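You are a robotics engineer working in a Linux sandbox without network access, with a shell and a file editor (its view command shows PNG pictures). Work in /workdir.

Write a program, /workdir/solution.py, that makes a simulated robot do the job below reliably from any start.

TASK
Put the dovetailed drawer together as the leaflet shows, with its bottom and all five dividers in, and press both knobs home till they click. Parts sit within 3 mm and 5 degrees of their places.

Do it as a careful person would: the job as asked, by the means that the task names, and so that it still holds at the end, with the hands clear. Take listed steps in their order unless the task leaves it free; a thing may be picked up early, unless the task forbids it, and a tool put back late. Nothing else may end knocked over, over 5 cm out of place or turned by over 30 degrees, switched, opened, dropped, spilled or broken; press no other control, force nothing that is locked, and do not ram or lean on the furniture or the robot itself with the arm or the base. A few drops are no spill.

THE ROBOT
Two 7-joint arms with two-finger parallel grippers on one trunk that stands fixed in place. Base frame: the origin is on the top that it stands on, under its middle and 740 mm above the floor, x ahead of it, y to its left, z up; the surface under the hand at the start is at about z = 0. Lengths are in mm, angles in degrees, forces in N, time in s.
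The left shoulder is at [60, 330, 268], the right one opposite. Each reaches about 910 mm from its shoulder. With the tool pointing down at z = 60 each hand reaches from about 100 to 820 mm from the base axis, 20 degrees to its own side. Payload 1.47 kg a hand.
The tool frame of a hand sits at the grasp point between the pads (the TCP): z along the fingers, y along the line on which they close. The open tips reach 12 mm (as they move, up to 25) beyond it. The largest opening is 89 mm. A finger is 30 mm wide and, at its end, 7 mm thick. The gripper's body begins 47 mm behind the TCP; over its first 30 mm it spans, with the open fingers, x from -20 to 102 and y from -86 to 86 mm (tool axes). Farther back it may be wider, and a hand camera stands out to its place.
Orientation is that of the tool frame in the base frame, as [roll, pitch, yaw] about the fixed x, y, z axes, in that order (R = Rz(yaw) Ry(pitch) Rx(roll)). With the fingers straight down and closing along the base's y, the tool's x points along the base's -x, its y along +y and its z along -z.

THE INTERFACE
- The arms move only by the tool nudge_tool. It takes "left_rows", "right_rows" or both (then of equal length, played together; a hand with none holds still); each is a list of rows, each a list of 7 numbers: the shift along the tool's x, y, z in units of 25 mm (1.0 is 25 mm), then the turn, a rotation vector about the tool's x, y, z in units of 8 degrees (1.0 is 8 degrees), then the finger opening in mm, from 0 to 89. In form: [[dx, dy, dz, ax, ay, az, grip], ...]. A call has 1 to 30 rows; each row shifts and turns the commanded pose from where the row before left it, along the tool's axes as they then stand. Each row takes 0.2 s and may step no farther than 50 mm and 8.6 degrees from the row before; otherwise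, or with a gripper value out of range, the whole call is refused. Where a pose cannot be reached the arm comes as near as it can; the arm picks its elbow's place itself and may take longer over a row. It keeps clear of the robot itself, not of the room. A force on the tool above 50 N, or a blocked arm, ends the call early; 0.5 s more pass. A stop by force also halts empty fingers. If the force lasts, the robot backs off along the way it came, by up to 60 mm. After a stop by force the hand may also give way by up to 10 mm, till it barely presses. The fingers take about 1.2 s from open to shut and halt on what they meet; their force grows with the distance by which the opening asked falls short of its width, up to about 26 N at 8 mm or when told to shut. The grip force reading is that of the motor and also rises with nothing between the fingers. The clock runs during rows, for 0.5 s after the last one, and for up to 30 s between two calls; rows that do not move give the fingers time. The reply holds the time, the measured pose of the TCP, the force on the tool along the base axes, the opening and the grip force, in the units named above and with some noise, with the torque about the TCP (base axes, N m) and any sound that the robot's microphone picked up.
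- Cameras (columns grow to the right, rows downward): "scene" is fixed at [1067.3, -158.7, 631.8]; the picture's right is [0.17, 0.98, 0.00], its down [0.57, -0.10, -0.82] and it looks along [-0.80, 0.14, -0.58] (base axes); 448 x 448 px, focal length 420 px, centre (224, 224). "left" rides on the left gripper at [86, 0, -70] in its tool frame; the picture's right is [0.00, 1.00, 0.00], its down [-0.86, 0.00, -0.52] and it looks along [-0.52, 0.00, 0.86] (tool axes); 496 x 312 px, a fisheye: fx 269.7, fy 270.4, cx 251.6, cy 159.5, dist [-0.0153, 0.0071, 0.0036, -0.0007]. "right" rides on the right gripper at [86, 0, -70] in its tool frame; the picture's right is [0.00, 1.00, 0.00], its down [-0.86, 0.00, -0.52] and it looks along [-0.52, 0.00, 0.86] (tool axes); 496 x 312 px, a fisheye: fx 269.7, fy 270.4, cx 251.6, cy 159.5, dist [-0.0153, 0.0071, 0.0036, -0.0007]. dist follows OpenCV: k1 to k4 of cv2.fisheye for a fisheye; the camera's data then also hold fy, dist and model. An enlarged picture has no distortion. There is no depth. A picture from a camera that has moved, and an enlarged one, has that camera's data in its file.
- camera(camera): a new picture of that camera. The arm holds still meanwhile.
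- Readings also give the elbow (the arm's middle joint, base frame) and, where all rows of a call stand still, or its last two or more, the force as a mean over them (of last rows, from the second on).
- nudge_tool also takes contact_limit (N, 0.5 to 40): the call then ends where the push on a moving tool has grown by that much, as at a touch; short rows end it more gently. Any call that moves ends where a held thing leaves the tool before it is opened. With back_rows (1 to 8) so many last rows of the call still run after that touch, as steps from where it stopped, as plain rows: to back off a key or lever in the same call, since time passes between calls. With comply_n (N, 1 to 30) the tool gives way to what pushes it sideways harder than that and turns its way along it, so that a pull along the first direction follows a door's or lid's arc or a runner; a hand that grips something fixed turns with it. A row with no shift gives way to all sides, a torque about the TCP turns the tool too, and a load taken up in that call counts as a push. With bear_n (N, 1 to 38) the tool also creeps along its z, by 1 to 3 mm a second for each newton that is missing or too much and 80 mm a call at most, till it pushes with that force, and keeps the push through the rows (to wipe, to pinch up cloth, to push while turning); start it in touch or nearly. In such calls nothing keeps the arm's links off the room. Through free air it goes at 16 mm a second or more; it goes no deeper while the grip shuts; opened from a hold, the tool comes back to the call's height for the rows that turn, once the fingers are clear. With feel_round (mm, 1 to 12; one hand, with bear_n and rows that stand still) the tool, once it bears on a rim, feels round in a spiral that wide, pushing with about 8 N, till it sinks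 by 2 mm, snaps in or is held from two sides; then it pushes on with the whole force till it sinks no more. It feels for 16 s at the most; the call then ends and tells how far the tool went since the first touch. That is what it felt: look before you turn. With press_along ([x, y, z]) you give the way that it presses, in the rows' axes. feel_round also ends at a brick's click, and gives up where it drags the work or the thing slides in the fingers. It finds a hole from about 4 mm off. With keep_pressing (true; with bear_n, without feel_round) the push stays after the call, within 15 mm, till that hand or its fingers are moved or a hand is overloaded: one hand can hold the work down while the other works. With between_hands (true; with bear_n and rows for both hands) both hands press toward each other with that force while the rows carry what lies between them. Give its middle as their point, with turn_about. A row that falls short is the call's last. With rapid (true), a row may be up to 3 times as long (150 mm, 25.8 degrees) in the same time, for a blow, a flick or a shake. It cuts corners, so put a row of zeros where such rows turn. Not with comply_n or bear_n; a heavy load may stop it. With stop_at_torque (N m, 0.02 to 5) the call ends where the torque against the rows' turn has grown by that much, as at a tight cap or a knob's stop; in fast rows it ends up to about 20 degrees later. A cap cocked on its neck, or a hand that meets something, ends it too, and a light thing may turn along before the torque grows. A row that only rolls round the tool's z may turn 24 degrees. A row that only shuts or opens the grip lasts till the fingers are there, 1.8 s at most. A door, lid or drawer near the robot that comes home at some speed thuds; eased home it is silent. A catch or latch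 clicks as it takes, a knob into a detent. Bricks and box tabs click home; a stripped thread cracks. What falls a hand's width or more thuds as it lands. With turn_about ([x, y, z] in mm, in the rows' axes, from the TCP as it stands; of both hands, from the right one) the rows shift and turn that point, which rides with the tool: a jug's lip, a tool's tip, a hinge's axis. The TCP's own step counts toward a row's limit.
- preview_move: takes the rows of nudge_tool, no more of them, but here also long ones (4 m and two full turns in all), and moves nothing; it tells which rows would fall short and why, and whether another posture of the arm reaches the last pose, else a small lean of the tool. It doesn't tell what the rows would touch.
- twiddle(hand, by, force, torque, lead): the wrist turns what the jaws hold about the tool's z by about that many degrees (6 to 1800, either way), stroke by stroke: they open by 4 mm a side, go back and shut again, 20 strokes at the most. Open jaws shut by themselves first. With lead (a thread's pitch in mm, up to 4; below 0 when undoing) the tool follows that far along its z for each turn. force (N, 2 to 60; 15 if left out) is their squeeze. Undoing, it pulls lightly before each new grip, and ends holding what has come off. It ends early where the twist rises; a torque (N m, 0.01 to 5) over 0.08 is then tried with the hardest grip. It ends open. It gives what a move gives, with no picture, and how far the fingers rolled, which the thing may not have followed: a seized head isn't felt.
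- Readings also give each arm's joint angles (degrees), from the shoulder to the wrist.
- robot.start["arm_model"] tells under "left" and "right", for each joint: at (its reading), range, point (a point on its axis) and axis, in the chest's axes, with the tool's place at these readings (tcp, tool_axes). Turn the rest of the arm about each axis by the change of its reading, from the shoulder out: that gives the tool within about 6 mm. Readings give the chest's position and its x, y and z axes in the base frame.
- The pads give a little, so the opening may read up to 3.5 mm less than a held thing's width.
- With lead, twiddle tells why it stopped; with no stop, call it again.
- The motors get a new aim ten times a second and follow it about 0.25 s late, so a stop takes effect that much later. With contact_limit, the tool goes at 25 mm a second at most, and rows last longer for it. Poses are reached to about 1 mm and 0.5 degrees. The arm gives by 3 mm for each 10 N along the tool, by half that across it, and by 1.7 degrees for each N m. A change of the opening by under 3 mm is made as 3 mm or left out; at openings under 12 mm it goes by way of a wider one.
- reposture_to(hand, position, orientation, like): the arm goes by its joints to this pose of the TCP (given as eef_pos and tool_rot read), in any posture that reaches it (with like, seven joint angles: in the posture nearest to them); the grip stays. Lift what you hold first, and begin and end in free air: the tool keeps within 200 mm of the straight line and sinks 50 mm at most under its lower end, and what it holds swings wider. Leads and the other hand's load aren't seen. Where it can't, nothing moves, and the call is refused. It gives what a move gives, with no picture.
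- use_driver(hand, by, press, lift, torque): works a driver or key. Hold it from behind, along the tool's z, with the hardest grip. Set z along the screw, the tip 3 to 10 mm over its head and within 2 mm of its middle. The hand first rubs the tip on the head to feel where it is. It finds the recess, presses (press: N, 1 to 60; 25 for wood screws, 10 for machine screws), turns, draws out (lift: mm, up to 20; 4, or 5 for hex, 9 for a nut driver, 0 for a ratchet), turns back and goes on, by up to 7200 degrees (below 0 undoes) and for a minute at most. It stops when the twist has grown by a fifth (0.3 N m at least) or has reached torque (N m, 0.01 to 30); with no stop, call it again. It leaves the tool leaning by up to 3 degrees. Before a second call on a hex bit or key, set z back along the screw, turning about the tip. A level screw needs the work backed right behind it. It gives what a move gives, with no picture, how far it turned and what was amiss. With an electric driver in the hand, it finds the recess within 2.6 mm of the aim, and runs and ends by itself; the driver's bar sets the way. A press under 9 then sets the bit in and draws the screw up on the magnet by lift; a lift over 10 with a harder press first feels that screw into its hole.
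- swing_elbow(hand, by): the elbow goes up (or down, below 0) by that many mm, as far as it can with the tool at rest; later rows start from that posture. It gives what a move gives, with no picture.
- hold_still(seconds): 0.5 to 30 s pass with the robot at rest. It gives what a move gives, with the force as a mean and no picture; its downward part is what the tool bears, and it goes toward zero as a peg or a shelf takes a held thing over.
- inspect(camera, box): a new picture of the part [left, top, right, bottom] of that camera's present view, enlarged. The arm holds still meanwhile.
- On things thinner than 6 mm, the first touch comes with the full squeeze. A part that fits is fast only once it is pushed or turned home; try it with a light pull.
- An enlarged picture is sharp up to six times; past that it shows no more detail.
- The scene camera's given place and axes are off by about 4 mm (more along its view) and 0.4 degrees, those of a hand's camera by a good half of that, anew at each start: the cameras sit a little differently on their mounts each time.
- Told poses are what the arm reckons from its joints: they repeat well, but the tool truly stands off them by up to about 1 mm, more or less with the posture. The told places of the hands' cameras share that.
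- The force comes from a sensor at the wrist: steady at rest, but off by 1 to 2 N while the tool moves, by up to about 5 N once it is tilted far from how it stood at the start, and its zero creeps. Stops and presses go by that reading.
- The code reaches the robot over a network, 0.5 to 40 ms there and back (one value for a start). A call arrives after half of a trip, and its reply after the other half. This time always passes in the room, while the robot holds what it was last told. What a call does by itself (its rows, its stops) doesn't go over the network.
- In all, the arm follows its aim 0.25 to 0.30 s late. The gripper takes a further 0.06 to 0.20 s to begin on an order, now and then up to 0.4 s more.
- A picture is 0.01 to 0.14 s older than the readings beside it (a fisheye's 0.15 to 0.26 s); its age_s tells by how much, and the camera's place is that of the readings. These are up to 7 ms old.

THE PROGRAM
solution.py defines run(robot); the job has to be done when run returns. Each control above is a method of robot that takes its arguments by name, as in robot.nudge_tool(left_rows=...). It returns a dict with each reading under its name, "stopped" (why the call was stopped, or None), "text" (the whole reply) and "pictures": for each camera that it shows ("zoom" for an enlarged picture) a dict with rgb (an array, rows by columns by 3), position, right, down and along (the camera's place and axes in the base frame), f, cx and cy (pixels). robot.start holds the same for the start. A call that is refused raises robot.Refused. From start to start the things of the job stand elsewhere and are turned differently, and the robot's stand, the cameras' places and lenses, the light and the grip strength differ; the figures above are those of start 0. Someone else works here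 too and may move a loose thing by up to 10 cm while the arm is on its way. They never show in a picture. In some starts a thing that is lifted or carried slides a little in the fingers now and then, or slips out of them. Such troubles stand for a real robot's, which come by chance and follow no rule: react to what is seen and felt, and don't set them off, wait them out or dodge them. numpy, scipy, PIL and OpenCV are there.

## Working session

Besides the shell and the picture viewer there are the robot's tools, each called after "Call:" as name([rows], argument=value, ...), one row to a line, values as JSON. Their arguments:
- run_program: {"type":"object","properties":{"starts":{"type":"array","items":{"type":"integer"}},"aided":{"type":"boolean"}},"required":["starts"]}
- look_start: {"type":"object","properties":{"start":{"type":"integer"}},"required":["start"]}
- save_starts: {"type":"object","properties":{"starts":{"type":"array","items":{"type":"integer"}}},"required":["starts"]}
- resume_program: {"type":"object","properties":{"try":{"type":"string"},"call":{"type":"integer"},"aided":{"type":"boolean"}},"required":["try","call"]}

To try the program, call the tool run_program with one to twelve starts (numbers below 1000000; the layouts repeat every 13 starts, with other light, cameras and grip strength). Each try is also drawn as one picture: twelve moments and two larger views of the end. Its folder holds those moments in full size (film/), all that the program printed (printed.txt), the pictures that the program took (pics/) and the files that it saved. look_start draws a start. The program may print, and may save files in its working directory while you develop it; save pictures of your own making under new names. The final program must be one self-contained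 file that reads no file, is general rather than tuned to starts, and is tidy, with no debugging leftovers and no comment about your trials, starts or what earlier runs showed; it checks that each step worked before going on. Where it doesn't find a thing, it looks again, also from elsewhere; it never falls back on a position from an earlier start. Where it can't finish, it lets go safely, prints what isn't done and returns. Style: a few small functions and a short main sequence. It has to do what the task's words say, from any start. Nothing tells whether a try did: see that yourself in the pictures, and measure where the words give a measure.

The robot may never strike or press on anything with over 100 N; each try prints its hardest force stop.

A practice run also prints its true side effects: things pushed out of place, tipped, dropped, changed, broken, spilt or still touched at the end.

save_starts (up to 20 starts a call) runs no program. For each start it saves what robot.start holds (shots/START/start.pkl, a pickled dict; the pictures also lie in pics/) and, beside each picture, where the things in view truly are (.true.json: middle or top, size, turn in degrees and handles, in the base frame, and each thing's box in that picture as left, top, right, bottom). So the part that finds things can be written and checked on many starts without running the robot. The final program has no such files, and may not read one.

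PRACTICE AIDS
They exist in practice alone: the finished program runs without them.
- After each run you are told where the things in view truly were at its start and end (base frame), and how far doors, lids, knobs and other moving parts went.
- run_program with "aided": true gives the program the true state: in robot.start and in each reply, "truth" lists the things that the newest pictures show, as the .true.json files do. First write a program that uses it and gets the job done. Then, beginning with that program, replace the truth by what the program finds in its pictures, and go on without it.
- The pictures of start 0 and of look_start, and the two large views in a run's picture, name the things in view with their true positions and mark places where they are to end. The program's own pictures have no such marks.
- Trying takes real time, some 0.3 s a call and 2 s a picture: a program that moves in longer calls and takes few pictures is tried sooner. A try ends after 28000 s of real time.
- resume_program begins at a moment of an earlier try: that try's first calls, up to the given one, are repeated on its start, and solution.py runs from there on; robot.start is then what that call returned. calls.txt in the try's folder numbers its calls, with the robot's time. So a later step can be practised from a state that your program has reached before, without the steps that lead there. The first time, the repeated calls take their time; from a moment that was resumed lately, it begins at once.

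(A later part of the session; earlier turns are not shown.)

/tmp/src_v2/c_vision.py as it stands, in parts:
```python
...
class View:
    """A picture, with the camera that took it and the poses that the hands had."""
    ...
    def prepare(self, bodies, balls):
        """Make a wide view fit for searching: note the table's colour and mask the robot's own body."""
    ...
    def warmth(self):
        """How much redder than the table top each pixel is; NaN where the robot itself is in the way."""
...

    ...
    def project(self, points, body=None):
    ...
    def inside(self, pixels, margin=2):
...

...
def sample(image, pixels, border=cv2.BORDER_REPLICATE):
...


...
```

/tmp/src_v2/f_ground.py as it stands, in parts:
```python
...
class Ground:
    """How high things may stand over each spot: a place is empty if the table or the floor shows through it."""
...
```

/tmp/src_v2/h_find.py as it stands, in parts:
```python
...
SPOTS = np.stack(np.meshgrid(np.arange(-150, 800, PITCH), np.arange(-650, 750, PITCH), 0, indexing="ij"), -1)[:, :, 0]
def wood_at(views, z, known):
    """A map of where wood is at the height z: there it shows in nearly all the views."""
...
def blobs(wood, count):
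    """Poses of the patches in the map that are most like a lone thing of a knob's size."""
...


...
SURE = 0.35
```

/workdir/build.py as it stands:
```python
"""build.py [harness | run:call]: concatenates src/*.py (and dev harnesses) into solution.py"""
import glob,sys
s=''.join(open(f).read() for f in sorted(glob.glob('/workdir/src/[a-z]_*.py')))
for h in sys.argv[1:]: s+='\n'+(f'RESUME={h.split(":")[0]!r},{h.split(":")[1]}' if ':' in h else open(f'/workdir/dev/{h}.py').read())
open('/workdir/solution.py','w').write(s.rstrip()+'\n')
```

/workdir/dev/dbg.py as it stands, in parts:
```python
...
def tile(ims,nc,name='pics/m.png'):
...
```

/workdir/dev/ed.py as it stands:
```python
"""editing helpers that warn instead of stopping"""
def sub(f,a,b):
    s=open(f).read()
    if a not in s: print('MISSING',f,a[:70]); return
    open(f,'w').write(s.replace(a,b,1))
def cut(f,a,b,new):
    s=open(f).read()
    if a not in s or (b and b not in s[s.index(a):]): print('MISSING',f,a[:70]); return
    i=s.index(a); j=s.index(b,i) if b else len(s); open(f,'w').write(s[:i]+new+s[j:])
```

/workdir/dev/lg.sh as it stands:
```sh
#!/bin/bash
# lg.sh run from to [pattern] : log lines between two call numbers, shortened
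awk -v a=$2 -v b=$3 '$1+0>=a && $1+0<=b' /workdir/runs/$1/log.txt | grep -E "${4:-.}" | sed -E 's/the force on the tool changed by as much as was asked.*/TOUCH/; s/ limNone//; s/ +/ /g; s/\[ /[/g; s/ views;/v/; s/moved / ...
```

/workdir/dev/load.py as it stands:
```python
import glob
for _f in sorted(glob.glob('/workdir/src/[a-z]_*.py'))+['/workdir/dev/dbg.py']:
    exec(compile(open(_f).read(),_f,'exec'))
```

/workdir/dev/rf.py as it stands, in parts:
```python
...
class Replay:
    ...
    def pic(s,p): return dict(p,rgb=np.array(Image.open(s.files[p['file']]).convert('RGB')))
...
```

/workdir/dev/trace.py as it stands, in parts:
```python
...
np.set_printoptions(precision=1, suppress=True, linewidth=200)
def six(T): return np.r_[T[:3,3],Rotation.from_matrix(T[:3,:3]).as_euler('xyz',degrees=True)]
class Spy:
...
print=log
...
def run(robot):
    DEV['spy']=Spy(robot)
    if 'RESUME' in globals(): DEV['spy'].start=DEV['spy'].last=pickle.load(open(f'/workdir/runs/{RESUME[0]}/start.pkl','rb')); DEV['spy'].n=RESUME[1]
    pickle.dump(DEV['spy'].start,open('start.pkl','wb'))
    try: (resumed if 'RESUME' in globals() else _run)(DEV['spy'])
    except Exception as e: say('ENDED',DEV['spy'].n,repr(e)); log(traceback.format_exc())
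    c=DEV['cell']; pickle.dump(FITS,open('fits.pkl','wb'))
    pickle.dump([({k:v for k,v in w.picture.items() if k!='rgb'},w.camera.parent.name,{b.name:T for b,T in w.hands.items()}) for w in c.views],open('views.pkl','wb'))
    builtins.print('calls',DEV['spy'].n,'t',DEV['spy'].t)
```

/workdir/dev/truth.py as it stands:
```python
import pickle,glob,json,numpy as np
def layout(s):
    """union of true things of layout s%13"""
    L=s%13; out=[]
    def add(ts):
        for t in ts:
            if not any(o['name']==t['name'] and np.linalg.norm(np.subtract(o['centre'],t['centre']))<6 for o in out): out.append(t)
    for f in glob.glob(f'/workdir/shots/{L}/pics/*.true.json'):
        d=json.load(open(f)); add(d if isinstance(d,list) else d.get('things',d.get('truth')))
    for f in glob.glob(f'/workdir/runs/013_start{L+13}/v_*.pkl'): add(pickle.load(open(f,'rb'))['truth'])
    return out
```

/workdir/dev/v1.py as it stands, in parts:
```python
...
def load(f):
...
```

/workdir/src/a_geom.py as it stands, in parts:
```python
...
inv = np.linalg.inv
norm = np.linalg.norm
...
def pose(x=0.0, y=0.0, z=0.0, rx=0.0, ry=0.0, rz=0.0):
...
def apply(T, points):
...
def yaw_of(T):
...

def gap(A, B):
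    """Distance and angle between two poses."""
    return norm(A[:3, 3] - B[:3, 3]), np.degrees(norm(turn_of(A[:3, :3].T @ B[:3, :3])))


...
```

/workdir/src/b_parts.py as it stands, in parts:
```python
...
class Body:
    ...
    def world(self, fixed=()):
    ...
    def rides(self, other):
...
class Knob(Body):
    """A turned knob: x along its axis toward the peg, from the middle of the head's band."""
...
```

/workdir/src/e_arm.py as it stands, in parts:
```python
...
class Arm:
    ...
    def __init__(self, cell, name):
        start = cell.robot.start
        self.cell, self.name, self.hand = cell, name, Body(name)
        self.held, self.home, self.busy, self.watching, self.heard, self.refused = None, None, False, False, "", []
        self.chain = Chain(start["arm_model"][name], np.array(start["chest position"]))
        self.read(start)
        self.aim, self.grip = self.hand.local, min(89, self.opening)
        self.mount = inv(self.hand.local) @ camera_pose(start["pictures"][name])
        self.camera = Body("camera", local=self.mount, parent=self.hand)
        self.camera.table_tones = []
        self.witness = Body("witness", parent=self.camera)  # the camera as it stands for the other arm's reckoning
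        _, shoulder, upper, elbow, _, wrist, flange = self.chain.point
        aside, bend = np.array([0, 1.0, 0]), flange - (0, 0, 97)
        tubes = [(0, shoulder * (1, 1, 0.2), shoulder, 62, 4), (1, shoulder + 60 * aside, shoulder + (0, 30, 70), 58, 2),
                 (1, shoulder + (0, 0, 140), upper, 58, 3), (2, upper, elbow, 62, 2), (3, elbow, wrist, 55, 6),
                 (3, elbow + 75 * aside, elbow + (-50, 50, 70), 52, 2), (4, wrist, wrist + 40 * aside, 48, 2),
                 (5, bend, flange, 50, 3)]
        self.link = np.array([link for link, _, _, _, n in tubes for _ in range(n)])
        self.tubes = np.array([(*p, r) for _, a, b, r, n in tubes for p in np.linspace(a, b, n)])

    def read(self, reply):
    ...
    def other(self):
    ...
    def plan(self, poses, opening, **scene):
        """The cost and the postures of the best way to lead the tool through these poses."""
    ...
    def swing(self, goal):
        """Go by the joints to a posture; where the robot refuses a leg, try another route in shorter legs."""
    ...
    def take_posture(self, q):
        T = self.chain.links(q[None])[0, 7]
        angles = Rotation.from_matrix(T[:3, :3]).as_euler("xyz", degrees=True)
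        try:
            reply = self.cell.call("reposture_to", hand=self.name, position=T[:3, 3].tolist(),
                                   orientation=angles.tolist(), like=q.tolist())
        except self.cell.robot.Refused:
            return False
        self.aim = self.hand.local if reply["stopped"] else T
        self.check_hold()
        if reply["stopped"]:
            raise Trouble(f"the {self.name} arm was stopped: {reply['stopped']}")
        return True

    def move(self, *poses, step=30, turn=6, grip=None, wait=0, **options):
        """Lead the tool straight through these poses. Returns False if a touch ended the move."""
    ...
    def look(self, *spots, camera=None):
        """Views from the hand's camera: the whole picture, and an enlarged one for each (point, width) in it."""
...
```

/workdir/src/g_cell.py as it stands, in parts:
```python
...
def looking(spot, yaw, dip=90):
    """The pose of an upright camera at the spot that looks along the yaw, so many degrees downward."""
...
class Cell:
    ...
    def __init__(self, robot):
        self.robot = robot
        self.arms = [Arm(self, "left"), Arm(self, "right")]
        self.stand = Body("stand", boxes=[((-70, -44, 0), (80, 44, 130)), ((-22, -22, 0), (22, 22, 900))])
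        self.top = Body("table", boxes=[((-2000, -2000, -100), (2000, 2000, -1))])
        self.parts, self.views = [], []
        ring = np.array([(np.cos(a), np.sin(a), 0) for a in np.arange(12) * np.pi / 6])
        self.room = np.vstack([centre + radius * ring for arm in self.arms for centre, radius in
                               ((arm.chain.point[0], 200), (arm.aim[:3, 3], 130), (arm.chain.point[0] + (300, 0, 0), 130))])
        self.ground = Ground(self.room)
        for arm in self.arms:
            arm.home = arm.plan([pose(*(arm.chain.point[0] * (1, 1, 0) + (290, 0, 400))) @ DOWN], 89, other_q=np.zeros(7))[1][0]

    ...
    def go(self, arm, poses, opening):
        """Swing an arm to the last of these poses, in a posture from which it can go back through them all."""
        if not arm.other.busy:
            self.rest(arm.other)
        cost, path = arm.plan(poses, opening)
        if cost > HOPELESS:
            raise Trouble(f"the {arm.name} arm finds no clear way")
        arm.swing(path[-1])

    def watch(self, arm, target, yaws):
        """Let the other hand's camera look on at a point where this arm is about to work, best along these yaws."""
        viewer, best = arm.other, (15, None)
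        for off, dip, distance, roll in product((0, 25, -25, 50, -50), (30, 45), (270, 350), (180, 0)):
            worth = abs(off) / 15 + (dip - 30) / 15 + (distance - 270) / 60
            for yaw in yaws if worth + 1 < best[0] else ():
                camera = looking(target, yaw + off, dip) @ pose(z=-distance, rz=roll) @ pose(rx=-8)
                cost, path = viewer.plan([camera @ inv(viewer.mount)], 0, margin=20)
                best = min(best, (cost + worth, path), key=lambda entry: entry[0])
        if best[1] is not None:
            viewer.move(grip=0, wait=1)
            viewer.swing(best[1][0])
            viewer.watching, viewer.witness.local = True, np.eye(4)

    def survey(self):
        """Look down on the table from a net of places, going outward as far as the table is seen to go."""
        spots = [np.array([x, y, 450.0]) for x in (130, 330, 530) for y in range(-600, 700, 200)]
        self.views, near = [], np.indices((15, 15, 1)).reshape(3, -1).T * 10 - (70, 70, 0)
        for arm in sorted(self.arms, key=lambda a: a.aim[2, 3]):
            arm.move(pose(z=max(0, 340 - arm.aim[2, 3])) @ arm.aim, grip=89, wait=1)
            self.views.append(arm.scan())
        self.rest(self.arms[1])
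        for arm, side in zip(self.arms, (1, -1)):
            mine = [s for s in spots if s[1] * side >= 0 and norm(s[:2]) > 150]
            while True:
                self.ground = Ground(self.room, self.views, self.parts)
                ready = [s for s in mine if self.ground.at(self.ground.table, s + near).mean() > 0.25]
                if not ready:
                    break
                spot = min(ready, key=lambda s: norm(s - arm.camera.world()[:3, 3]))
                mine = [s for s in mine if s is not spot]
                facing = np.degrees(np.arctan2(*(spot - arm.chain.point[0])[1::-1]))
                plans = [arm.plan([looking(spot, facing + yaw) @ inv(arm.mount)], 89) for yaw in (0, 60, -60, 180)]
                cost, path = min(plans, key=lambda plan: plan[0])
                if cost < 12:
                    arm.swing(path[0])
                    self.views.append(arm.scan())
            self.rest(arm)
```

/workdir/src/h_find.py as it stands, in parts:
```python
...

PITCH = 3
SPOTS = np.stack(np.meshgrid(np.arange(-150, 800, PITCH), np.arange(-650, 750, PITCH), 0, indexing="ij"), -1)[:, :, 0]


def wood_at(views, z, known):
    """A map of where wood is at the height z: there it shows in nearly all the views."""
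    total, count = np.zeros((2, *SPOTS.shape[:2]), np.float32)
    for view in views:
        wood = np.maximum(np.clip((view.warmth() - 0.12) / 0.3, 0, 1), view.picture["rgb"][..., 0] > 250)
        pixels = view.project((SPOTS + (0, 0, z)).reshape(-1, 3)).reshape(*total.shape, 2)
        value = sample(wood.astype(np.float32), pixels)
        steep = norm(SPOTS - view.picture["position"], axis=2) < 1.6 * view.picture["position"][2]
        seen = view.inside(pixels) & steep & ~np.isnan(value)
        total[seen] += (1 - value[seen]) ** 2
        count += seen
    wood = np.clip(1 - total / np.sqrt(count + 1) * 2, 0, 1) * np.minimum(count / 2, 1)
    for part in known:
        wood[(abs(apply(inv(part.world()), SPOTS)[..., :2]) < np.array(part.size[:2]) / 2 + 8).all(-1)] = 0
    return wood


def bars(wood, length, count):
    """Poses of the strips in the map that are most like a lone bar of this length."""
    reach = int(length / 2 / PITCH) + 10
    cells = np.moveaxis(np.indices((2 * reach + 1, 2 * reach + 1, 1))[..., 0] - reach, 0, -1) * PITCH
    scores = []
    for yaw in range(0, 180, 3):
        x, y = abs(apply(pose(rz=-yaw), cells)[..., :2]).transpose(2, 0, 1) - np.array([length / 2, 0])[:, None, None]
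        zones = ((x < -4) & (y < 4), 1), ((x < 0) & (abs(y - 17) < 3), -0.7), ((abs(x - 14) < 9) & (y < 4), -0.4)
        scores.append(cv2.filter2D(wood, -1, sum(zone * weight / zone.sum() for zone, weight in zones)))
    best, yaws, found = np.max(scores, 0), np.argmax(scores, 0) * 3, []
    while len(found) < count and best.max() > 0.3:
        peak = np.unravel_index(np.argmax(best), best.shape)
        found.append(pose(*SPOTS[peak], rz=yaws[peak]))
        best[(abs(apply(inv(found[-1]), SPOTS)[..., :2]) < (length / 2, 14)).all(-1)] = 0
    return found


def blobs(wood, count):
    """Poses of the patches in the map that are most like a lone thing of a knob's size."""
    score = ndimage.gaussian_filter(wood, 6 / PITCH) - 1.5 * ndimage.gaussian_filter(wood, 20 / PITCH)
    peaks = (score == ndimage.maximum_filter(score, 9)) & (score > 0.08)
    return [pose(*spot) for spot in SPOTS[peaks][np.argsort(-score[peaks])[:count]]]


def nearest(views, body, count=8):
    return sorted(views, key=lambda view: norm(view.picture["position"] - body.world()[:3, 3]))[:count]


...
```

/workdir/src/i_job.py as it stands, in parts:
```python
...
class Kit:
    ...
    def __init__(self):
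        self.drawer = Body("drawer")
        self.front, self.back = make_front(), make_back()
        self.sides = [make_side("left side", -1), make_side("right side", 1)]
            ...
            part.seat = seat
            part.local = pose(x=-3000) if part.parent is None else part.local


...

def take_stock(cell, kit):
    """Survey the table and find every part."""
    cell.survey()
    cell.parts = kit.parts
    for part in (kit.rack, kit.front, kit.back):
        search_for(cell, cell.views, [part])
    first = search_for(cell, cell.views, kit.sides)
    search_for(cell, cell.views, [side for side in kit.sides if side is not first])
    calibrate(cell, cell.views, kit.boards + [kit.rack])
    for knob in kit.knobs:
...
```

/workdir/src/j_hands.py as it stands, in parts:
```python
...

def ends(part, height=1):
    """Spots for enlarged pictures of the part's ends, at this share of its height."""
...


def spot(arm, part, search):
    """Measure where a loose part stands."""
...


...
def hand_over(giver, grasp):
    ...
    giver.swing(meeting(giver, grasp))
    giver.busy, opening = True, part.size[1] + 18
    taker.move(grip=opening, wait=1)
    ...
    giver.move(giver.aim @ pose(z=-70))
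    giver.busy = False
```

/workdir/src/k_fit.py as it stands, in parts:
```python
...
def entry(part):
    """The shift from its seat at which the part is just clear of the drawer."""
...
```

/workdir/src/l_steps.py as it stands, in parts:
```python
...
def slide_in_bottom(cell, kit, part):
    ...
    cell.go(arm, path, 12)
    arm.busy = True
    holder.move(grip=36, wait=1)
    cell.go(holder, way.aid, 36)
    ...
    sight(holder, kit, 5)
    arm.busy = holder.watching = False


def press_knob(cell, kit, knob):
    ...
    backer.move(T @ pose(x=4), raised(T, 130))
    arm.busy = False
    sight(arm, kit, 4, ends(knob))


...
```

```bash
cd /workdir && dev/lg.sh 023_start29 60 90 | grep -v repos | head -20; dev/lg.sh 023_start27 120 270 "FIT|err|LEFT|FEEL|>>" | head -70; python3 dev/rf.py 023_start29 0
```

```text
78 103s << take_stock 
78 103s >> choose_site
78 103s << choose_site 
78 103s >> stand_front front
78 103s >> pick right front
79 135s nudge r n1 pos [350.1 -329.7 399.9] rot [180. -0.1 -179.9] F [0.4 0.2 0.5] M [-0.01, 0.05, -0.01] o 36.0 
85 140s FIT#0 3v front: [-2.1 -1. -0.1 0. 0. 0.4];
85 140s front 0.17 err [-66.5 224.9 -0.2] yaw -11.2 tilt 90
85 140s ENDED 85 Trouble('the front is not where it was')
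85 140s Traceback (most recent call last):
124 194s >> put_down left
128 198s FIT#2 1v front: [-0. -0.2 0.5 -0. -0.5 -0.1];
128 198s front 1.00 err [0. -0.2 -1. ] yaw 0.2 tilt 90
136 208s FIT#3 3v front: [0.7 1. -1. 0. 0. 0.3];
136 208s front 1.00 err [0.6 0. -1. ] yaw 0.3 tilt 90
136 208s >> drop_in left side
136 208s >> pick right left side
146 220s FIT#4 3v left side: [-0.2 0.7 -0.3 0. 0. 0.1];
146 220s left side 0.91 err [0.5 0.3 -0.3] yaw -0.3 tilt 0
151 223s FIT#5 3v left side: [0.1 0.1 0.2 0. 0. 0. ];
151 223s left side 0.90 err [0.5 0.4 -0.1] yaw -0.3 tilt 0
164 241s FIT#6 1v drawer: [-1.5 -0.3 0.7 0. 0. -0.1]; left side: [-0.1 0.9 -0.3 0.1 0.2 0. ];
164 241s front 0.99 err [-0.9 -0.3 -0.3] yaw 0.1 tilt 90
164 241s left side 0.94 err [0.4 1.4 0.6] yaw 0.1 tilt 0
177 250s FIT#7 6v drawer: [-0.2 0.2 0.7 0. 0. -0. ]; witness: [0.9 -1.2 -2.2 0. 0. 0. ]; left side: [0.1 -0. 0.2 0.1 0.4 0.1];
177 250s front 0.92 err [-1.1 -0. 0.4] yaw 0.1 tilt 90
177 250s left side 0.80 err [0.7 0.3 -0.5] yaw 0.0 tilt 0
187 254s FIT#8 6v drawer: [0. 0. -0.2 0. 0. -0. ]; witness: [0.3 -0.1 -0.6 -0.1 -0. 0.1]; left side: [-0.2 0. -0. 0.1 -0.4 -0.1];
187 254s front 0.92 err [-1. 0. 0.1] yaw 0.1 tilt 90
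187 254s left side 0.81 err [0.8 0.9 0.4] yaw 0.1 tilt 0
195 272s LEFT left side -0.2 [-0.7 -0.5 0.7]
205 277s FIT#9 6v drawer: [-0.9 -0.1 -0.1 0. 0. 0. ]; witness: [-0.4 0. -0.5 -0. 0. 0.1]; left side: [0. 0.1 0.2 0. 0.1 0.2];
205 277s front 0.97 err [-1. -0.4 0. ] yaw 0.1 tilt 90
205 277s left side 0.94 err [0.3 0.8 0.1] yaw 0.3 tilt 0
206 278s >> drop_in right side
206 278s >> pick right right side
215 287s FIT#10 3v right side: [-0.2 0.7 -0.2 0.1 0. 0. ];
215 287s right side 0.91 err [0.3 1.4 -0.2] yaw 0.3 tilt 0
220 290s FIT#11 3v right side: [0.4 0.3 0.2 0.1 0. 0. ];
220 290s right side 0.90 err [0.7 1.7 -0. ] yaw 0.3 tilt 0
230 303s FIT#12 1v drawer: [0.4 0.1 -0.5 0. 0. -0. ]; left side: [-0. 0. 0. 0. 0. 0.]; right side: [-0.1 0.9 -0.3 0.1 0. 0.2];
230 303s front 0.99 err [-0.6 -0.3 -0.5] yaw 0.1 tilt 90
230 303s left side 0.98 err [0.4 0.4 -0.4] yaw 0.4 tilt 0
230 303s right side 0.96 err [0.6 1.1 0.5] yaw 0.0 tilt 0
243 312s FIT#13 6v drawer: [-0.5 0. -0. 0. 0. 0. ]; witness: [1.3 -0.5 -3.7 0.3 -0.1 0.2]; left side: [-0. 0. -0. 0. 0. 0.]; right side: [-0. 0. 0.4 -0.2 0.3 0. ];
243 312s front 0.96 err [-1.1 -0.3 -0.5] yaw 0.2 tilt 90
243 312s left side 0.98 err [0.4 1. -0.4] yaw 0.4 tilt 0
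243 312s right side 0.84 err [0.2 1.1 -0.7] yaw -0.0 tilt 0
252 316s FIT#14 6v drawer: [0. 0.1 -0.2 0. 0. -0. ]; witness: [0.4 0.3 -0.2 0. -0. 0.1]; left side: [0. -0. -0. 0. 0. 0.]; right side: [-0. 0. -0.3 -0.1 -0.2 -0. ];
252 316s front 0.94 err [-1.1 -0.2 -0.7] yaw 0.1 tilt 90
252 316s left side 0.97 err [0.5 1.1 -0.6] yaw 0.5 tilt 0
252 316s right side 0.82 err [0.9 1.4 -0.1] yaw 0.0 tilt 1
255 329s LEFT right side 0.6 [-0.2 -0.5 0.1]
265 333s FIT#15 6v drawer: [-0. -0.4 0.1 0. 0. -0.2]; witness: [-0.8 -0.4 0.5 -0.1 0. 0.1]; left side: [0. 0. 0. 0. 0. 0.2]; right side: [0. -0.1 0.2 0. -0.1 0.2];
265 333s front 0.97 err [-0.8 0.4 -0.6] yaw -0.1 tilt 90
265 333s left side 0.98 err [0.4 1. -0.6] yaw 0.4 tilt 0
265 333s right side 0.92 err [0. 1.1 -0.3] yaw 0.1 tilt 0
266 335s >> slide_in_bottom bottom
```

View /workdir/pics/m.png

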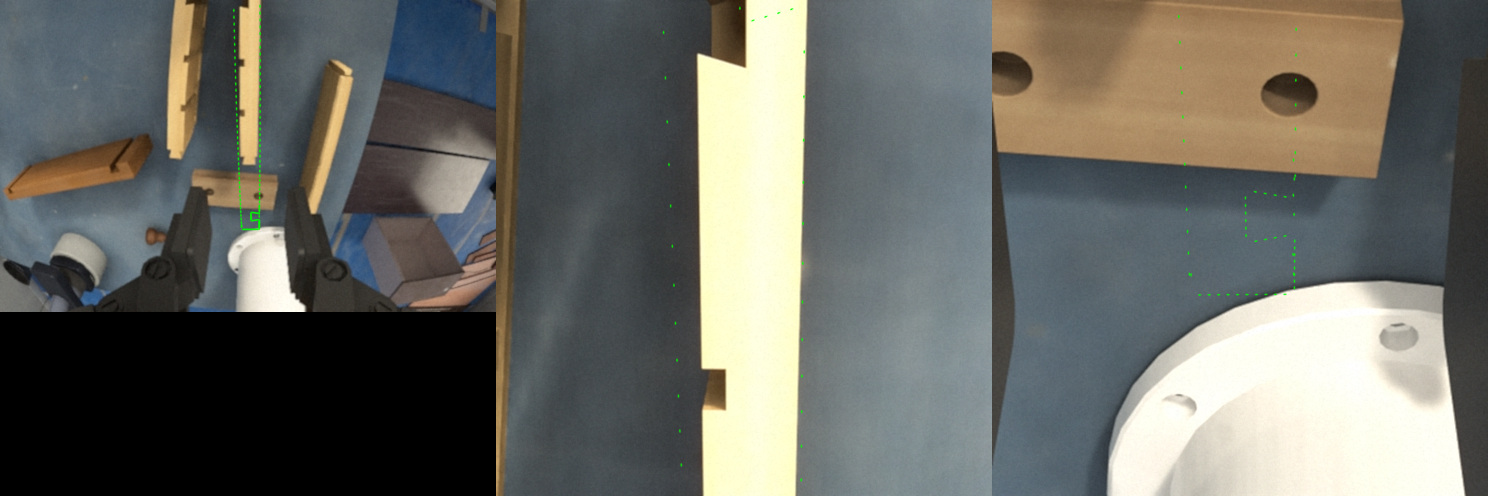

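```bash
cd /workdir && cat dev/t5.py dev/sv.py | cut -c1-260; cat > dev/stock.py <<'E'
"""stock.py run...: replays the search of a run's survey offline and compares with the truth"""
__name__='x'; exec(open('/workdir/dev/rf.py').read())
import json,time
def survey_of(run):
    R=Replay(run); c=R.cell; A={a.name:a for a in c.arms}
    c.views=[View(R.pic(p) if 'rgb' not in p else p,A[h].camera,{A[n].hand:T for n,T in H.items()}) for p,h,H in pickle.load(open(R.d+'/views.pkl','rb'))]
    for v in c.views: v.prepare([c.stand]+[a.hand for a in c.arms],[(p[:3],p[3]) for a in c.arms for p in a.tubes[:4]])
    c.survey=lambda:None; c.parts=[]; return R
E
cat > /tmp/a.py <<'E'
exec(open('/workdir/dev/stock.py').read())
R=survey_of('023_start29'); c,kit=R.cell,R.kit
_f=fit
def fit(views,bodies,free,search=0,shown=None):
    r=_f(views,bodies,free,search,shown); b=list(free)[0]
    if b.name!='knob': print(b.name,six(b.world())[[0,1,5]],round(np.mean(list(r.values())),2))
    return r
take_stock(c,kit)
w=wood_at(c.views,50,[]); Image.fromarray((np.clip(w,0,1)*255).astype(np.uint8)[::-1,::-1]).resize((934,634)).save('pics/m.png')
E
python3 /tmp/a.py
```

```text
exec(open('/workdir/dev/sv.py').read())
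_bf=best_fit
def best_fit(views,bodies,guesses,unsure,search):
    r=_bf(views,bodies,guesses,unsure,search); global SC; SC=r[0]; return r
NAMES={'front':'oak drawer front','left side':'left drawer side','right side':'right drawer side','back':'drawer back','rack':'divider rack'}
for s in map(int,sys.argv[2:]):
    c=survey_of(f'{sys.argv[1]}_start{s}'); t=time.time(); L=layout(s)
    front,left,right,back=make_front(),make_side('left side',-1),make_side('right side',1),make_back(); rack,sheets=make_rack(); knobs=[Knob(),Knob()]
    c.parts=[front,left,right,back,rack]+sheets+knobs
    for p in c.parts:
        if p.parent is None: p.local=pose(-2000)
    sc=[]
    for grp in ([rack],[front],[back]): search_for(c,c.views,grp); sc.append(SC)
    first=search_for(c,c.views,[left,right]); sc.append(SC); search_for(c,c.views,[right if first is left else left]); sc.append(SC)
    calibrate(c,c.views,[front,left,right,back,rack])
    for k in knobs: search_for(c,c.views,[k]); sc.append(SC)
    out=[]
    for p in c.parts[:5]:
        e=six(inv(true_pose([x for x in L if x['name']==NAMES[p.name]][0]))@p.local)[[0,1,5]]
        if p is back: e[2]=(e[2]+90)%180-90
        out.append(e.round(1).tolist())
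    kn=[round(min(norm(apply(k.local,(11,0,0))[:2]-x['centre'][:2]) for x in L if 'walnut' in x['name']),1) for k in knobs]
    print(s,round(time.time()-t),np.round(sc,2),str(out).replace(' ',''),*kn)
    print('    ',*[six(inv(a.mount)@a.camera.local) for a in c.arms])
exec(open('/workdir/dev/load.py').read()); exec(open('/workdir/dev/fake.py').read()); exec(open('/workdir/dev/truth.py').read())
import time
def survey_of(d):
    st=pickle.load(open(f'/workdir/runs/{d}/start.pkl','rb')); c=Cell(Fake(st)); A={a.name:a for a in c.arms}
    c.views=[View(p,A[h].camera,{A[n].hand:T for n,T in H.items()}) for p,h,H in pickle.load(open(f'/workdir/runs/{d}/views.pkl','rb'))]
    for v in c.views:
        for a in c.arms: a.hand.boxes=hand_shape(89)[1]
        v.prepare([c.stand]+[a.hand for a in c.arms],[(p[:3],p[3]) for a in c.arms for p in a.tubes[:4]])
    return c
def gmap(g,k=3,views=()):
    im=np.dstack([g.height/280*255,g.table*120,(g.at(g.walls,g.SPOTS)<0)*255 if hasattr(g,'walls') else g.height*0]).astype(np.uint8)[::-1,::-1]
    im=cv2.resize(im,None,fx=k,fy=k,interpolation=0)
    for v in views:
        p=v.picture['position']; cv2.circle(im,(int((795-p[1])/10*k),int((895-p[0])/10*k)),3,(255,255,255),-1)
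    return im
rack [546.54 524.32  97.71] 0.26
rack [376.24 497.75 -80.29] 0.13
rack [514.42 208.19  38.84] 0.05
rack [ 403.74  348.44 -139.01] 0.15
rack [692.33 306.98  88.91] 0.1
rack [510.6  306.26 -88.68] 0.04
rack [373.96  22.86  94.18] 0.07
rack [192.26   9.22 -88.26] 0.1
front [ 241.61 -351.37   -0.79] 0.38
front [ 227.38 -350.57  178.71] 0.42
front [ 290.23 -277.96    4.2 ] 0.47
front [ 291.62 -278.51 -174.81] 0.5
front [ 292.05 -218.4   175.68] 0.43
front [ 292.85 -218.33   -4.67] 0.42
front [334.94 163.32  57.66] 0.32
front [ 334.79  163.13 -122.39] 0.3
back [ 249.35 -352.84  179.2 ] 0.67
back [ 249.37 -352.91   -0.8 ] 0.66
back [ 315.93 -220.32  177.21] 0.31
back [ 316.1  -220.21   -2.77] 0.31
back [341.25 181.65  57.27] 0.38
back [ 340.76  181.05 -122.75] 0.39
back [283.13 219.08  56.64] 0.42
back [ 283.15  218.75 -123.24] 0.42
left side [ 332.79 -221.8   176.98] 0.6
left side [ 332.11 -222.26   -3.3 ] 0.68
left side [356.95 197.49  65.15] 0.33
left side [ 355.25  198.08 -121.52] 0.39
left side [331.91 726.97  -1.37] 0.27
left side [ 333.44  730.53 -179.48] 0.32
left side [317.83 138.66  48.23] 0.29
left side [ 323.44  138.46 -127.38] 0.33
right side [ 332.79 -222.38  176.68] 0.52
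right side [ 332.56 -221.82   -3.32] 0.66
right side [356.07 198.02  58.54] 0.37
right side [ 359.35  195.91 -116.77] 0.32
right side [331.44 729.59  -0.15] 0.31
right side [335.71 727.27 177.98] 0.25
right side [320.62 136.75  51.89] 0.29
right side [ 316.36  138.79 -132.18] 0.29
right side [356.07 198.02  58.54] 0.37
right side [ 359.35  195.91 -116.77] 0.32
right side [331.44 729.59  -0.15] 0.31
right side [335.71 727.27 177.98] 0.25
right side [320.62 136.75  51.89] 0.29
right side [ 316.36  138.79 -132.18] 0.29
right side [492.88  60.07  85.57] 0.28
right side [493.06  63.59 -94.87] 0.3
front [ 292.08 -279.13 -174.57] 0.24
```

View /workdir/pics/m.png

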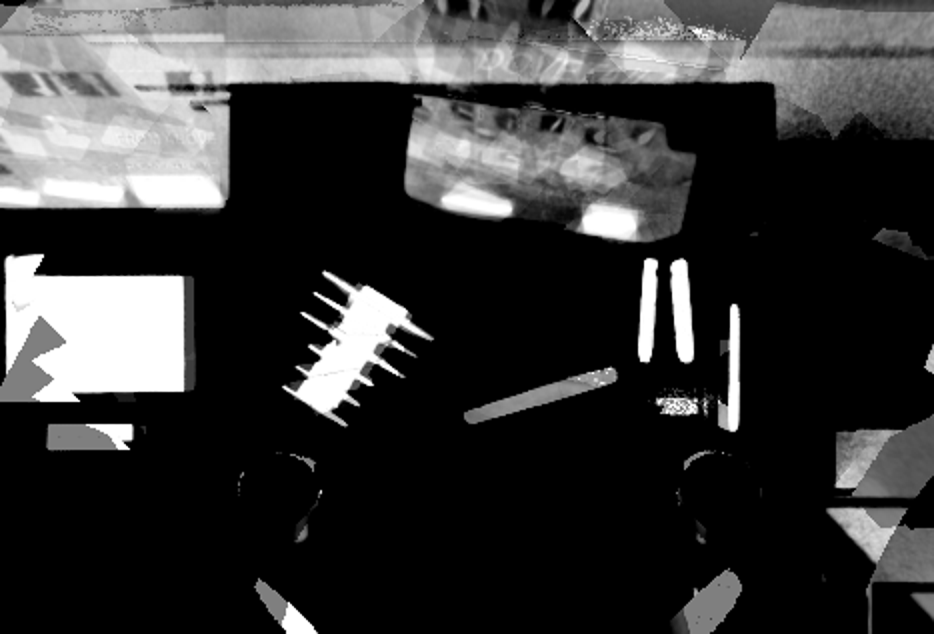

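```bash
cd /workdir && cat > /tmp/a.py <<'E'
exec(open('/workdir/dev/stock.py').read())
R=survey_of('023_start29'); c,kit=R.cell,R.kit; ims=[]
for v in c.views:
    u=v.project([(205,-61,50)]); w=sample(v.warmth().astype(np.float32),u[None])[0,0]
    if v.inside(u)[0]:
        print(np.round(v.picture['position']),round(float(w),2),v.picture['rgb'][int(u[0,1]),int(u[0,0])])
        if w<0.35: ims.append(cv2.circle(v.picture['rgb'].copy(),u[0].astype(int).tolist(),9,(0,255,0)))
tile(ims,2)
E
python3 /tmp/a.py
```

```text
[329. 201. 450.] 1.01 [169 120  74]
[329. 400. 450.] 0.98 [160 114  69]
[130. 400. 450.] 0.25 [215 216 210]
[330.   0. 450.] 0.98 [163 116  73]
[529. 200. 450.] nan [143 114  88]
[ 331. -401.  450.] 0.99 [173 120  70]
[ 330. -200.  450.] 0.96 [170 121  72]
[330.  -0. 450.] 0.95 [182 128  78]
[ 130. -200.  451.] 0.87 [191 138  88]
[ 131. -400.  450.] 0.25 [195 192 179]
```

View /workdir/pics/m.png

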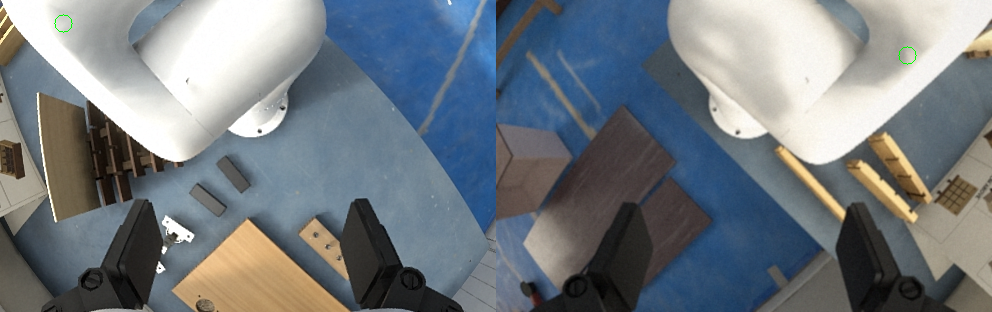

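```bash
cd /workdir && python3 - <<'E'
exec(open('dev/ed.py').read())
f='src/h_find.py'
cut(f,'def wood_at','def blobs','''def wood_at(views, z, known):
    """A map of where wood is at the height z: there it shows in nearly all the views."""
    total, worst, count = np.zeros((3, *SPOTS.shape[:2]), np.float32)
    for view in views:
        wood = np.maximum(np.clip((view.warmth() - 0.12) / 0.3, 0, 1), view.picture["rgb"][..., 0] > 250)
        pixels = view.project((SPOTS + (0, 0, z)).reshape(-1, 3)).reshape(*total.shape, 2)
        value = sample(wood.astype(np.float32), pixels)
        steep = norm(SPOTS - view.picture["position"], axis=2) < 1.6 * view.picture["position"][2]
        seen = view.inside(pixels) & steep & ~np.isnan(value)
        doubt = np.where(seen, (1 - value) ** 2, 0)
        total, worst, count = total + doubt, np.maximum(worst, doubt), count + seen
    wood = np.clip(1 - (total - 0.5 * worst * (count > 4)) / np.sqrt(count + 1) * 2, 0, 1) * np.minimum(count / 2, 1)
    for part in known:
        local = apply(inv(part.world()), SPOTS + (0, 0, z))
        for low, high in part.boxes:
            wood[((local > low - 6) & (local < high + 6)).all(-1)] = 0
    return wood


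def bars(wood, length, width, count):
    """Poses of the strips in the map that are most like a lone bar of this size."""
    reach = int(np.hypot(length, width) / 2 / PITCH) + 10
    cells = np.moveaxis(np.indices((2 * reach + 1, 2 * reach + 1, 1))[..., 0] - reach, 0, -1) * PITCH
    scores, half = [], np.array([length, width]) / 2
    for yaw in range(0, 180, 3):
        x, y = (abs(apply(pose(rz=-yaw), cells)[..., :2]) - half).transpose(2, 0, 1)
        zones = ((x < -4) & (y < -1), 1), ((x < 0) & (abs(y - 12) < 3), -0.7), ((abs(x - 14) < 9) & (y < -1), -0.4)
        scores.append(cv2.filter2D(wood, -1, sum(zone * weight / zone.sum() for zone, weight in zones)))
    best, yaws, found = np.max(scores, 0), np.argmax(scores, 0) * 3, []
    while len(found) < count and best.max() > 0.25:
        peak = np.unravel_index(np.argmax(best), best.shape)
        found.append(pose(*SPOTS[peak], rz=yaws[peak]))
        best[(abs(apply(inv(found[-1]), SPOTS)[..., :2]) < half + (0, 9)).all(-1)] = 0
    return found


''')
cut(f,'def nearest',None,'''def rests(part, fallen):
    """The ways in which the part may rest on the table, as (pose, a height at which it shows as a bar, that bar's width)."""
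    _, thickness, height = part.size
    if not fallen:
        return [(np.eye(4), height - 12, 10)]
    lying = [(pose(0, side * height / 2, thickness / 2, rx=side * 90), thickness, height) for side in (1, -1)]
    return lying + [(pose(z=z), z + height - 12, 10) for z in (0, 12)[:1 + (thickness < 6)]]


def guesses(cell, views, part, fallen):
    """Where the part may be by the wood in the views, each as (level place, its pose on that place)."""
    known = [p for p in cell.parts if not p.rides(part)]
    if part.name == "knob":
        return [(T @ pose(rz=yaw), Knob.LYING) for T in blobs(wood_at(views, 12, known), 6) for yaw in range(0, 360, 45)]
    length, ways = (193, [(pose(y=-90), 143, 10)]) if part.name == "rack" else (part.size[0], rests(part, fallen))
    return [(T @ pose(rz=flip), rest) for rest, z, width in ways
            for T in bars(wood_at(views, z, known), length, width, 5) for flip in (0, 180)]


def rank(cell, views, trials, search):
    """Fit each (part, pose, pivot) to the views. Returns them as fitted, with their scores in front, the best first."""
    results = []
    others = [b for b in cell.bodies if not any(b.rides(trial[0]) for trial in trials)]
    for part, T, pivot in trials:
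        saved, part.local, part.pivot = (part.local, part.pivot), T, pivot
        near = sorted(views, key=lambda view: norm(view.picture["position"] - T[:3, 3]))[:8]
        unsure = (4, 4, 0, 0, 0, 15) if part.name == "knob" else (6, 4, 0, 0, 0, 2)
        found = fit(near, others + [b for b in cell.bodies if b.rides(part)], {part: unsure}, search)
        results.append((np.mean(list(found.values())), part, part.local, pivot))
        part.local, part.pivot = saved
    return sorted(results, key=lambda result: -result[0])


def locate(cell, views, parts, fallen=False):
    """Find one of these like parts in the wide views, and make sure of it from close by. Returns it, or None."""
    for part in parts:
        part.parent, part.local = None, LOST
    places = guesses(cell, views, parts[0], fallen)
    ranked = rank(cell, views, [(part, T @ rest, rest) for part in parts for T, rest in places], 10)
    for _ in range(4):
        if not ranked or ranked[0][0] < 0.25:
            break
        _, part, T, _ = ranked[0]
        here = [r for r in ranked if norm(r[2][:2, 3] - T[:2, 3]) < (20 if part.name == "knob" else 35)]
        ranked = [r for r in ranked if not any(r is h for h in here)]
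        arm = cell.gaze(cell.arms, apply(T, part.middle), (yaw_of(T) + 90, yaw_of(T) - 90), (75, 55))
        close = arm.look(*ends(part, T=T)) if arm else views
        score, part, local, pivot = rank(cell, close, [r[1:] for r in here], 5)[0]
        print("LOCATE", part.name, [round(r[0], 2) for r in here], [round(r[0], 2) for r in rank(cell, close, [r[1:] for r in here], 5)], [round(r[0], 2) for r in ranked[:1]])
        if score > SURE:
            part.local, part.pivot = local, pivot
            cell.close_views += close if arm else []
            return part
    return None


def calibrate(cell, boards):
    """Find how the cameras truly sit on the hands, from the same boards seen from many places."""
    free = {board: (2, 2, 0, 0, 0, 1) for board in boards}
    free.update({arm.camera: (2, 2, 2, 0.3, 0.3, 0.3) for arm in cell.arms})
    fit(cell.views + cell.close_views, cell.bodies, free, 4)
''')
sub(f,'''PITCH = 3
''','''SURE = 0.5  # the share of its edges that has to be seen of a part
LOST = pose(x=-3000)
PITCH = 3
''')
sub(f,'def wood_at','''def ends(part, height=1, T=None):
    """Spots for enlarged pictures of the part's ends, at this share of its height."""
    T = part.world() if T is None else T
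    if part.name == "knob":
        return [(apply(T, (15, 0, 0)), 60)]
    length, _, top = part.size
    return [(point, 60) for point in apply(T, [(x, 0, top * height) for x in (15 - length / 2, length / 2 - 15)])]


def wood_at''')
cut('src/j_hands.py','def ends','def spot','')
f='src/i_job.py'
sub(f,'pose(x=-3000) if','LOST if')
cut(f,'def take_stock',None,'''def take_stock(cell, kit):
    """Survey the table and find every part."""
    cell.survey()
    cell.parts = kit.parts
    for group in ([kit.rack], [kit.front], [kit.back], kit.sides, kit.sides, kit.knobs[:1], kit.knobs[1:]):
        locate(cell, cell.views, [part for part in group if part.local is LOST])
    calibrate(cell, kit.boards + [kit.rack])
    cell.ground = Ground(cell.room, cell.views, kit.parts)
''')
f='src/g_cell.py'
sub(f,'self.parts, self.views = [], []','self.parts, self.views, self.close_views = [], [], []')
sub(f,'if not arm.other.busy:','if not arm.other.held:')
cut(f,'    def watch(','    def survey(','''    def gaze(self, arms, target, yaws, dips):
        """Bring the camera of one of these arms to look at a point, best along these yaws. Returns that arm, or None."""
        best = 15, None, None
        for off, dip, distance, roll in product((0, 25, -25, 50, -50), dips, (260, 340), (180, 0)):
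            loss = abs(off) / 15 + (dip != dips[0]) + (distance - 260) / 60
            for arm, yaw in product(arms, yaws) if loss + 1 < best[0] else ():
                camera = looking(target, yaw + off, dip) @ pose(z=-distance, rz=roll) @ pose(rx=-8)
                cost, path = arm.plan([camera @ inv(arm.mount)], 0, margin=20, other_q=None if arm.other.held else arm.other.home)
                best = min(best, (cost + loss, arm, path), key=lambda entry: entry[0])
        _, arm, path = best
        if arm:
            if not arm.other.held:
                self.rest(arm.other)
            arm.move(grip=0, wait=1)
            arm.swing(path[0])
        return arm

    def watch(self, arm, target, yaws):
        """Let the other hand's camera look on from the side at a point where this arm is about to work."""
        if self.gaze([arm.other], target, yaws, (30, 45)):
            arm.other.watching, arm.other.witness.local = True, np.eye(4)

''')
f='src/e_arm.py'
sub(f,'self.held, self.home, self.busy, self.watching, self.heard, self.refused = None, None, False, False, "", []','self.held, self.home, self.watching, self.heard, self.refused = None, None, False, "", []')
sub(f,'''        angles = Rotation.from_matrix(T[:3, :3]).as_euler("xyz", degrees=True)
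''','')
sub(f,'orientation=angles.tolist()','orientation=angles_of(T)')
sub('src/a_geom.py','def gap(','''def angles_of(T):
    pitch = np.degrees(np.arctan2(-T[2, 0], np.hypot(T[0, 0], T[1, 0])))
    rest = inv(pose(ry=pitch, rz=yaw_of(T))) @ T
    return [float(angle) for angle in (np.degrees(np.arctan2(rest[2, 1], rest[1, 1])), pitch, yaw_of(T))]


def gap(''')
f='src/j_hands.py'
sub(f,'giver.busy, opening = True, part.size[1] + 18','opening = part.size[1] + 18')
sub(f,'    giver.busy = False\n','')
f='src/l_steps.py'
for _ in range(2): sub(f,'    arm.busy = True\n','')
sub(f,'arm.busy = holder.watching = False','holder.watching = False'); sub(f,'    arm.busy = False\n','')
f='dev/trace.py'
sub(f,"def six(T): return np.r_[T[:3,3],Rotation.from_matrix(T[:3,:3]).as_euler('xyz',degrees=True)]","def six(T): return np.r_[T[:3,3],angles_of(T)]")
sub(f,"for b,T in w.hands.items()}) for w in c.views]","for b,T in w.hands.items()},np.packbits(w.own)) for w in c.views]")
sub('dev/dbg.py',"Rotation.from_matrix(T[:3,:3]).as_euler('xyz',degrees=True)]","angles_of(T)]")
sub('dev/stock.py',"for p,h,H in pickle.load(open(R.d+'/views.pkl','rb'))]","for p,h,H,*_ in V]")
sub('dev/stock.py',"A={a.name:a for a in c.arms}\n","A={a.name:a for a in c.arms}; V=pickle.load(open(R.d+'/views.pkl','rb'))\n")
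sub('dev/stock.py',"    c.survey=","    for v,w in zip(c.views,V):\n        if len(w)>3: v.own=np.unpackbits(w[3]).reshape(v.own.shape)>0\n    c.survey=")
E
grep -n busy src/*.py; cat > /tmp/a.py <<'E'
exec(open('/workdir/dev/stock.py').read())
R=survey_of('023_start29'); c,kit=R.cell,R.kit; c.gaze=lambda *a:None; SURE=0.35
t=time.time(); take_stock(c,kit); print(time.time()-t)
for p in kit.parts: print(p.name,six(p.world()))
E
python3 /tmp/a.py
```

```text
LOCATE rack [np.float64(0.54)] [np.float64(0.53)] [np.float64(0.31)]
LOCATE front [np.float64(0.8), np.float64(0.69)] [np.float64(0.82), np.float64(0.7)] [np.float64(0.5)]
LOCATE back [np.float64(0.67), np.float64(0.66)] [np.float64(0.67), np.float64(0.66)] [np.float64(0.36)]
LOCATE right side [np.float64(0.77), np.float64(0.61), np.float64(0.6), np.float64(0.54)] [np.float64(0.77), np.float64(0.61), np.float64(0.6), np.float64(0.55)] [np.float64(0.68)]
LOCATE left side [np.float64(0.68), np.float64(0.6)] [np.float64(0.68), np.float64(0.6)] [np.float64(0.42)]
LOCATE knob [np.float64(0.92), np.float64(0.89), np.float64(0.73), np.float64(0.69), np.float64(0.68), np.float64(0.68), np.float64(0.65), np.float64(0.53)] [np.float64(0.91), np.float64(0.9), np.float64(0.7), np.float64(0.69), np.float64(0.69), np.float64(0.63), np.float64(0.61), np.float64(0.45)] [np.float64(0.71)]
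LOCATE knob [np.float64(0.71), np.float64(0.71), np.float64(0.53), np.float64(0.5), np.float64(0.49), np.float64(0.42), np.float64(0.4), np.float64(0.4)] [np.float64(0.71), np.float64(0.7), np.float64(0.56), np.float64(0.52), np.float64(0.48), np.float64(0.45), np.float64(0.41), np.float64(0.4)] [np.float64(0.7)]
52.663079023361206
front [205.58 -61.39   0.     0.    -0.   -73.23]
left side [ 332.2  -222.25    0.      0.     -0.     -3.44]
right side [ 331.84 -274.9     0.      0.     -0.      4.75]
back [ 248.08 -353.01    0.      0.     -0.     -0.71]
rack [ 265.56  229.35    0.      0.     -0.   -122.32]
bottom [ 341.62  181.24  155.    180.     -0.   -122.32]
long divider [ 311.2   200.49   12.      0.     -0.   -122.32]
long divider [ 280.77  219.73   12.      0.     -0.   -122.32]
short divider [ 250.35  238.98   12.      0.     -0.   -122.32]
short divider [ 219.93  258.22   12.      0.     -0.   -122.32]
short divider [ 189.5   277.47   12.      0.     -0.   -122.32]
knob [ 467.88 -397.87   12.9     0.     15.5   106.13]
knob [  94.1  -157.36   12.9     0.     15.5  -105.89]
```

```bash
cd /workdir && python3 - <<'E'
exec(open('dev/ed.py').read())
f='src/h_find.py'
sub(f,'''        here = [r for r in ranked if norm(r[2][:2, 3] - T[:2, 3]) < (20 if part.name == "knob" else 35)]''','''        here = [r for r in ranked if norm(apply(r[2], part.middle) - apply(T, part.middle)) < 30]''')
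cut(f,'        print("LOCATE"','        if score > SURE','''        print("LOCATE", part.name, T[:2, 3], np.array([r[0] * 100 for r in here[:4]]), np.array([r[0] * 100 for r in rank(cell, close, [r[1:] for r in here], 5)[:4]]), np.array([r[0] * 100 for r in ranked[:1]]))
''')
E
python3 build.py trace && (python3 dev/smoke.py 27 > /tmp/o1 2>&1 & python3 dev/smoke.py 29 > /tmp/o2 2>&1; wait; cat /tmp/o1 /tmp/o2)
```

```text
front:0ll left side:1rr right sid:0rr bottom:39lr back:1rr long divi:0ll long divi:0rr short div:0rr short div:0rr short div:0rr knob:1ll knob:1ll calls 808 t 0.0
27 site [ 303.4    1.8    0.     0.     0.  -165. ] 20s
front:0ll left side:0rr right sid:2rr bottom:40lr back:3rr long divi:0rr long divi:0rr short div:0rr short div:0rr short div:0rr knob:300 knob:1ll knob:1ll knob:4ll calls 860 t 0.0
29 site [ 263.4  -18.2    0.     0.     0.  -165. ] 28s
```

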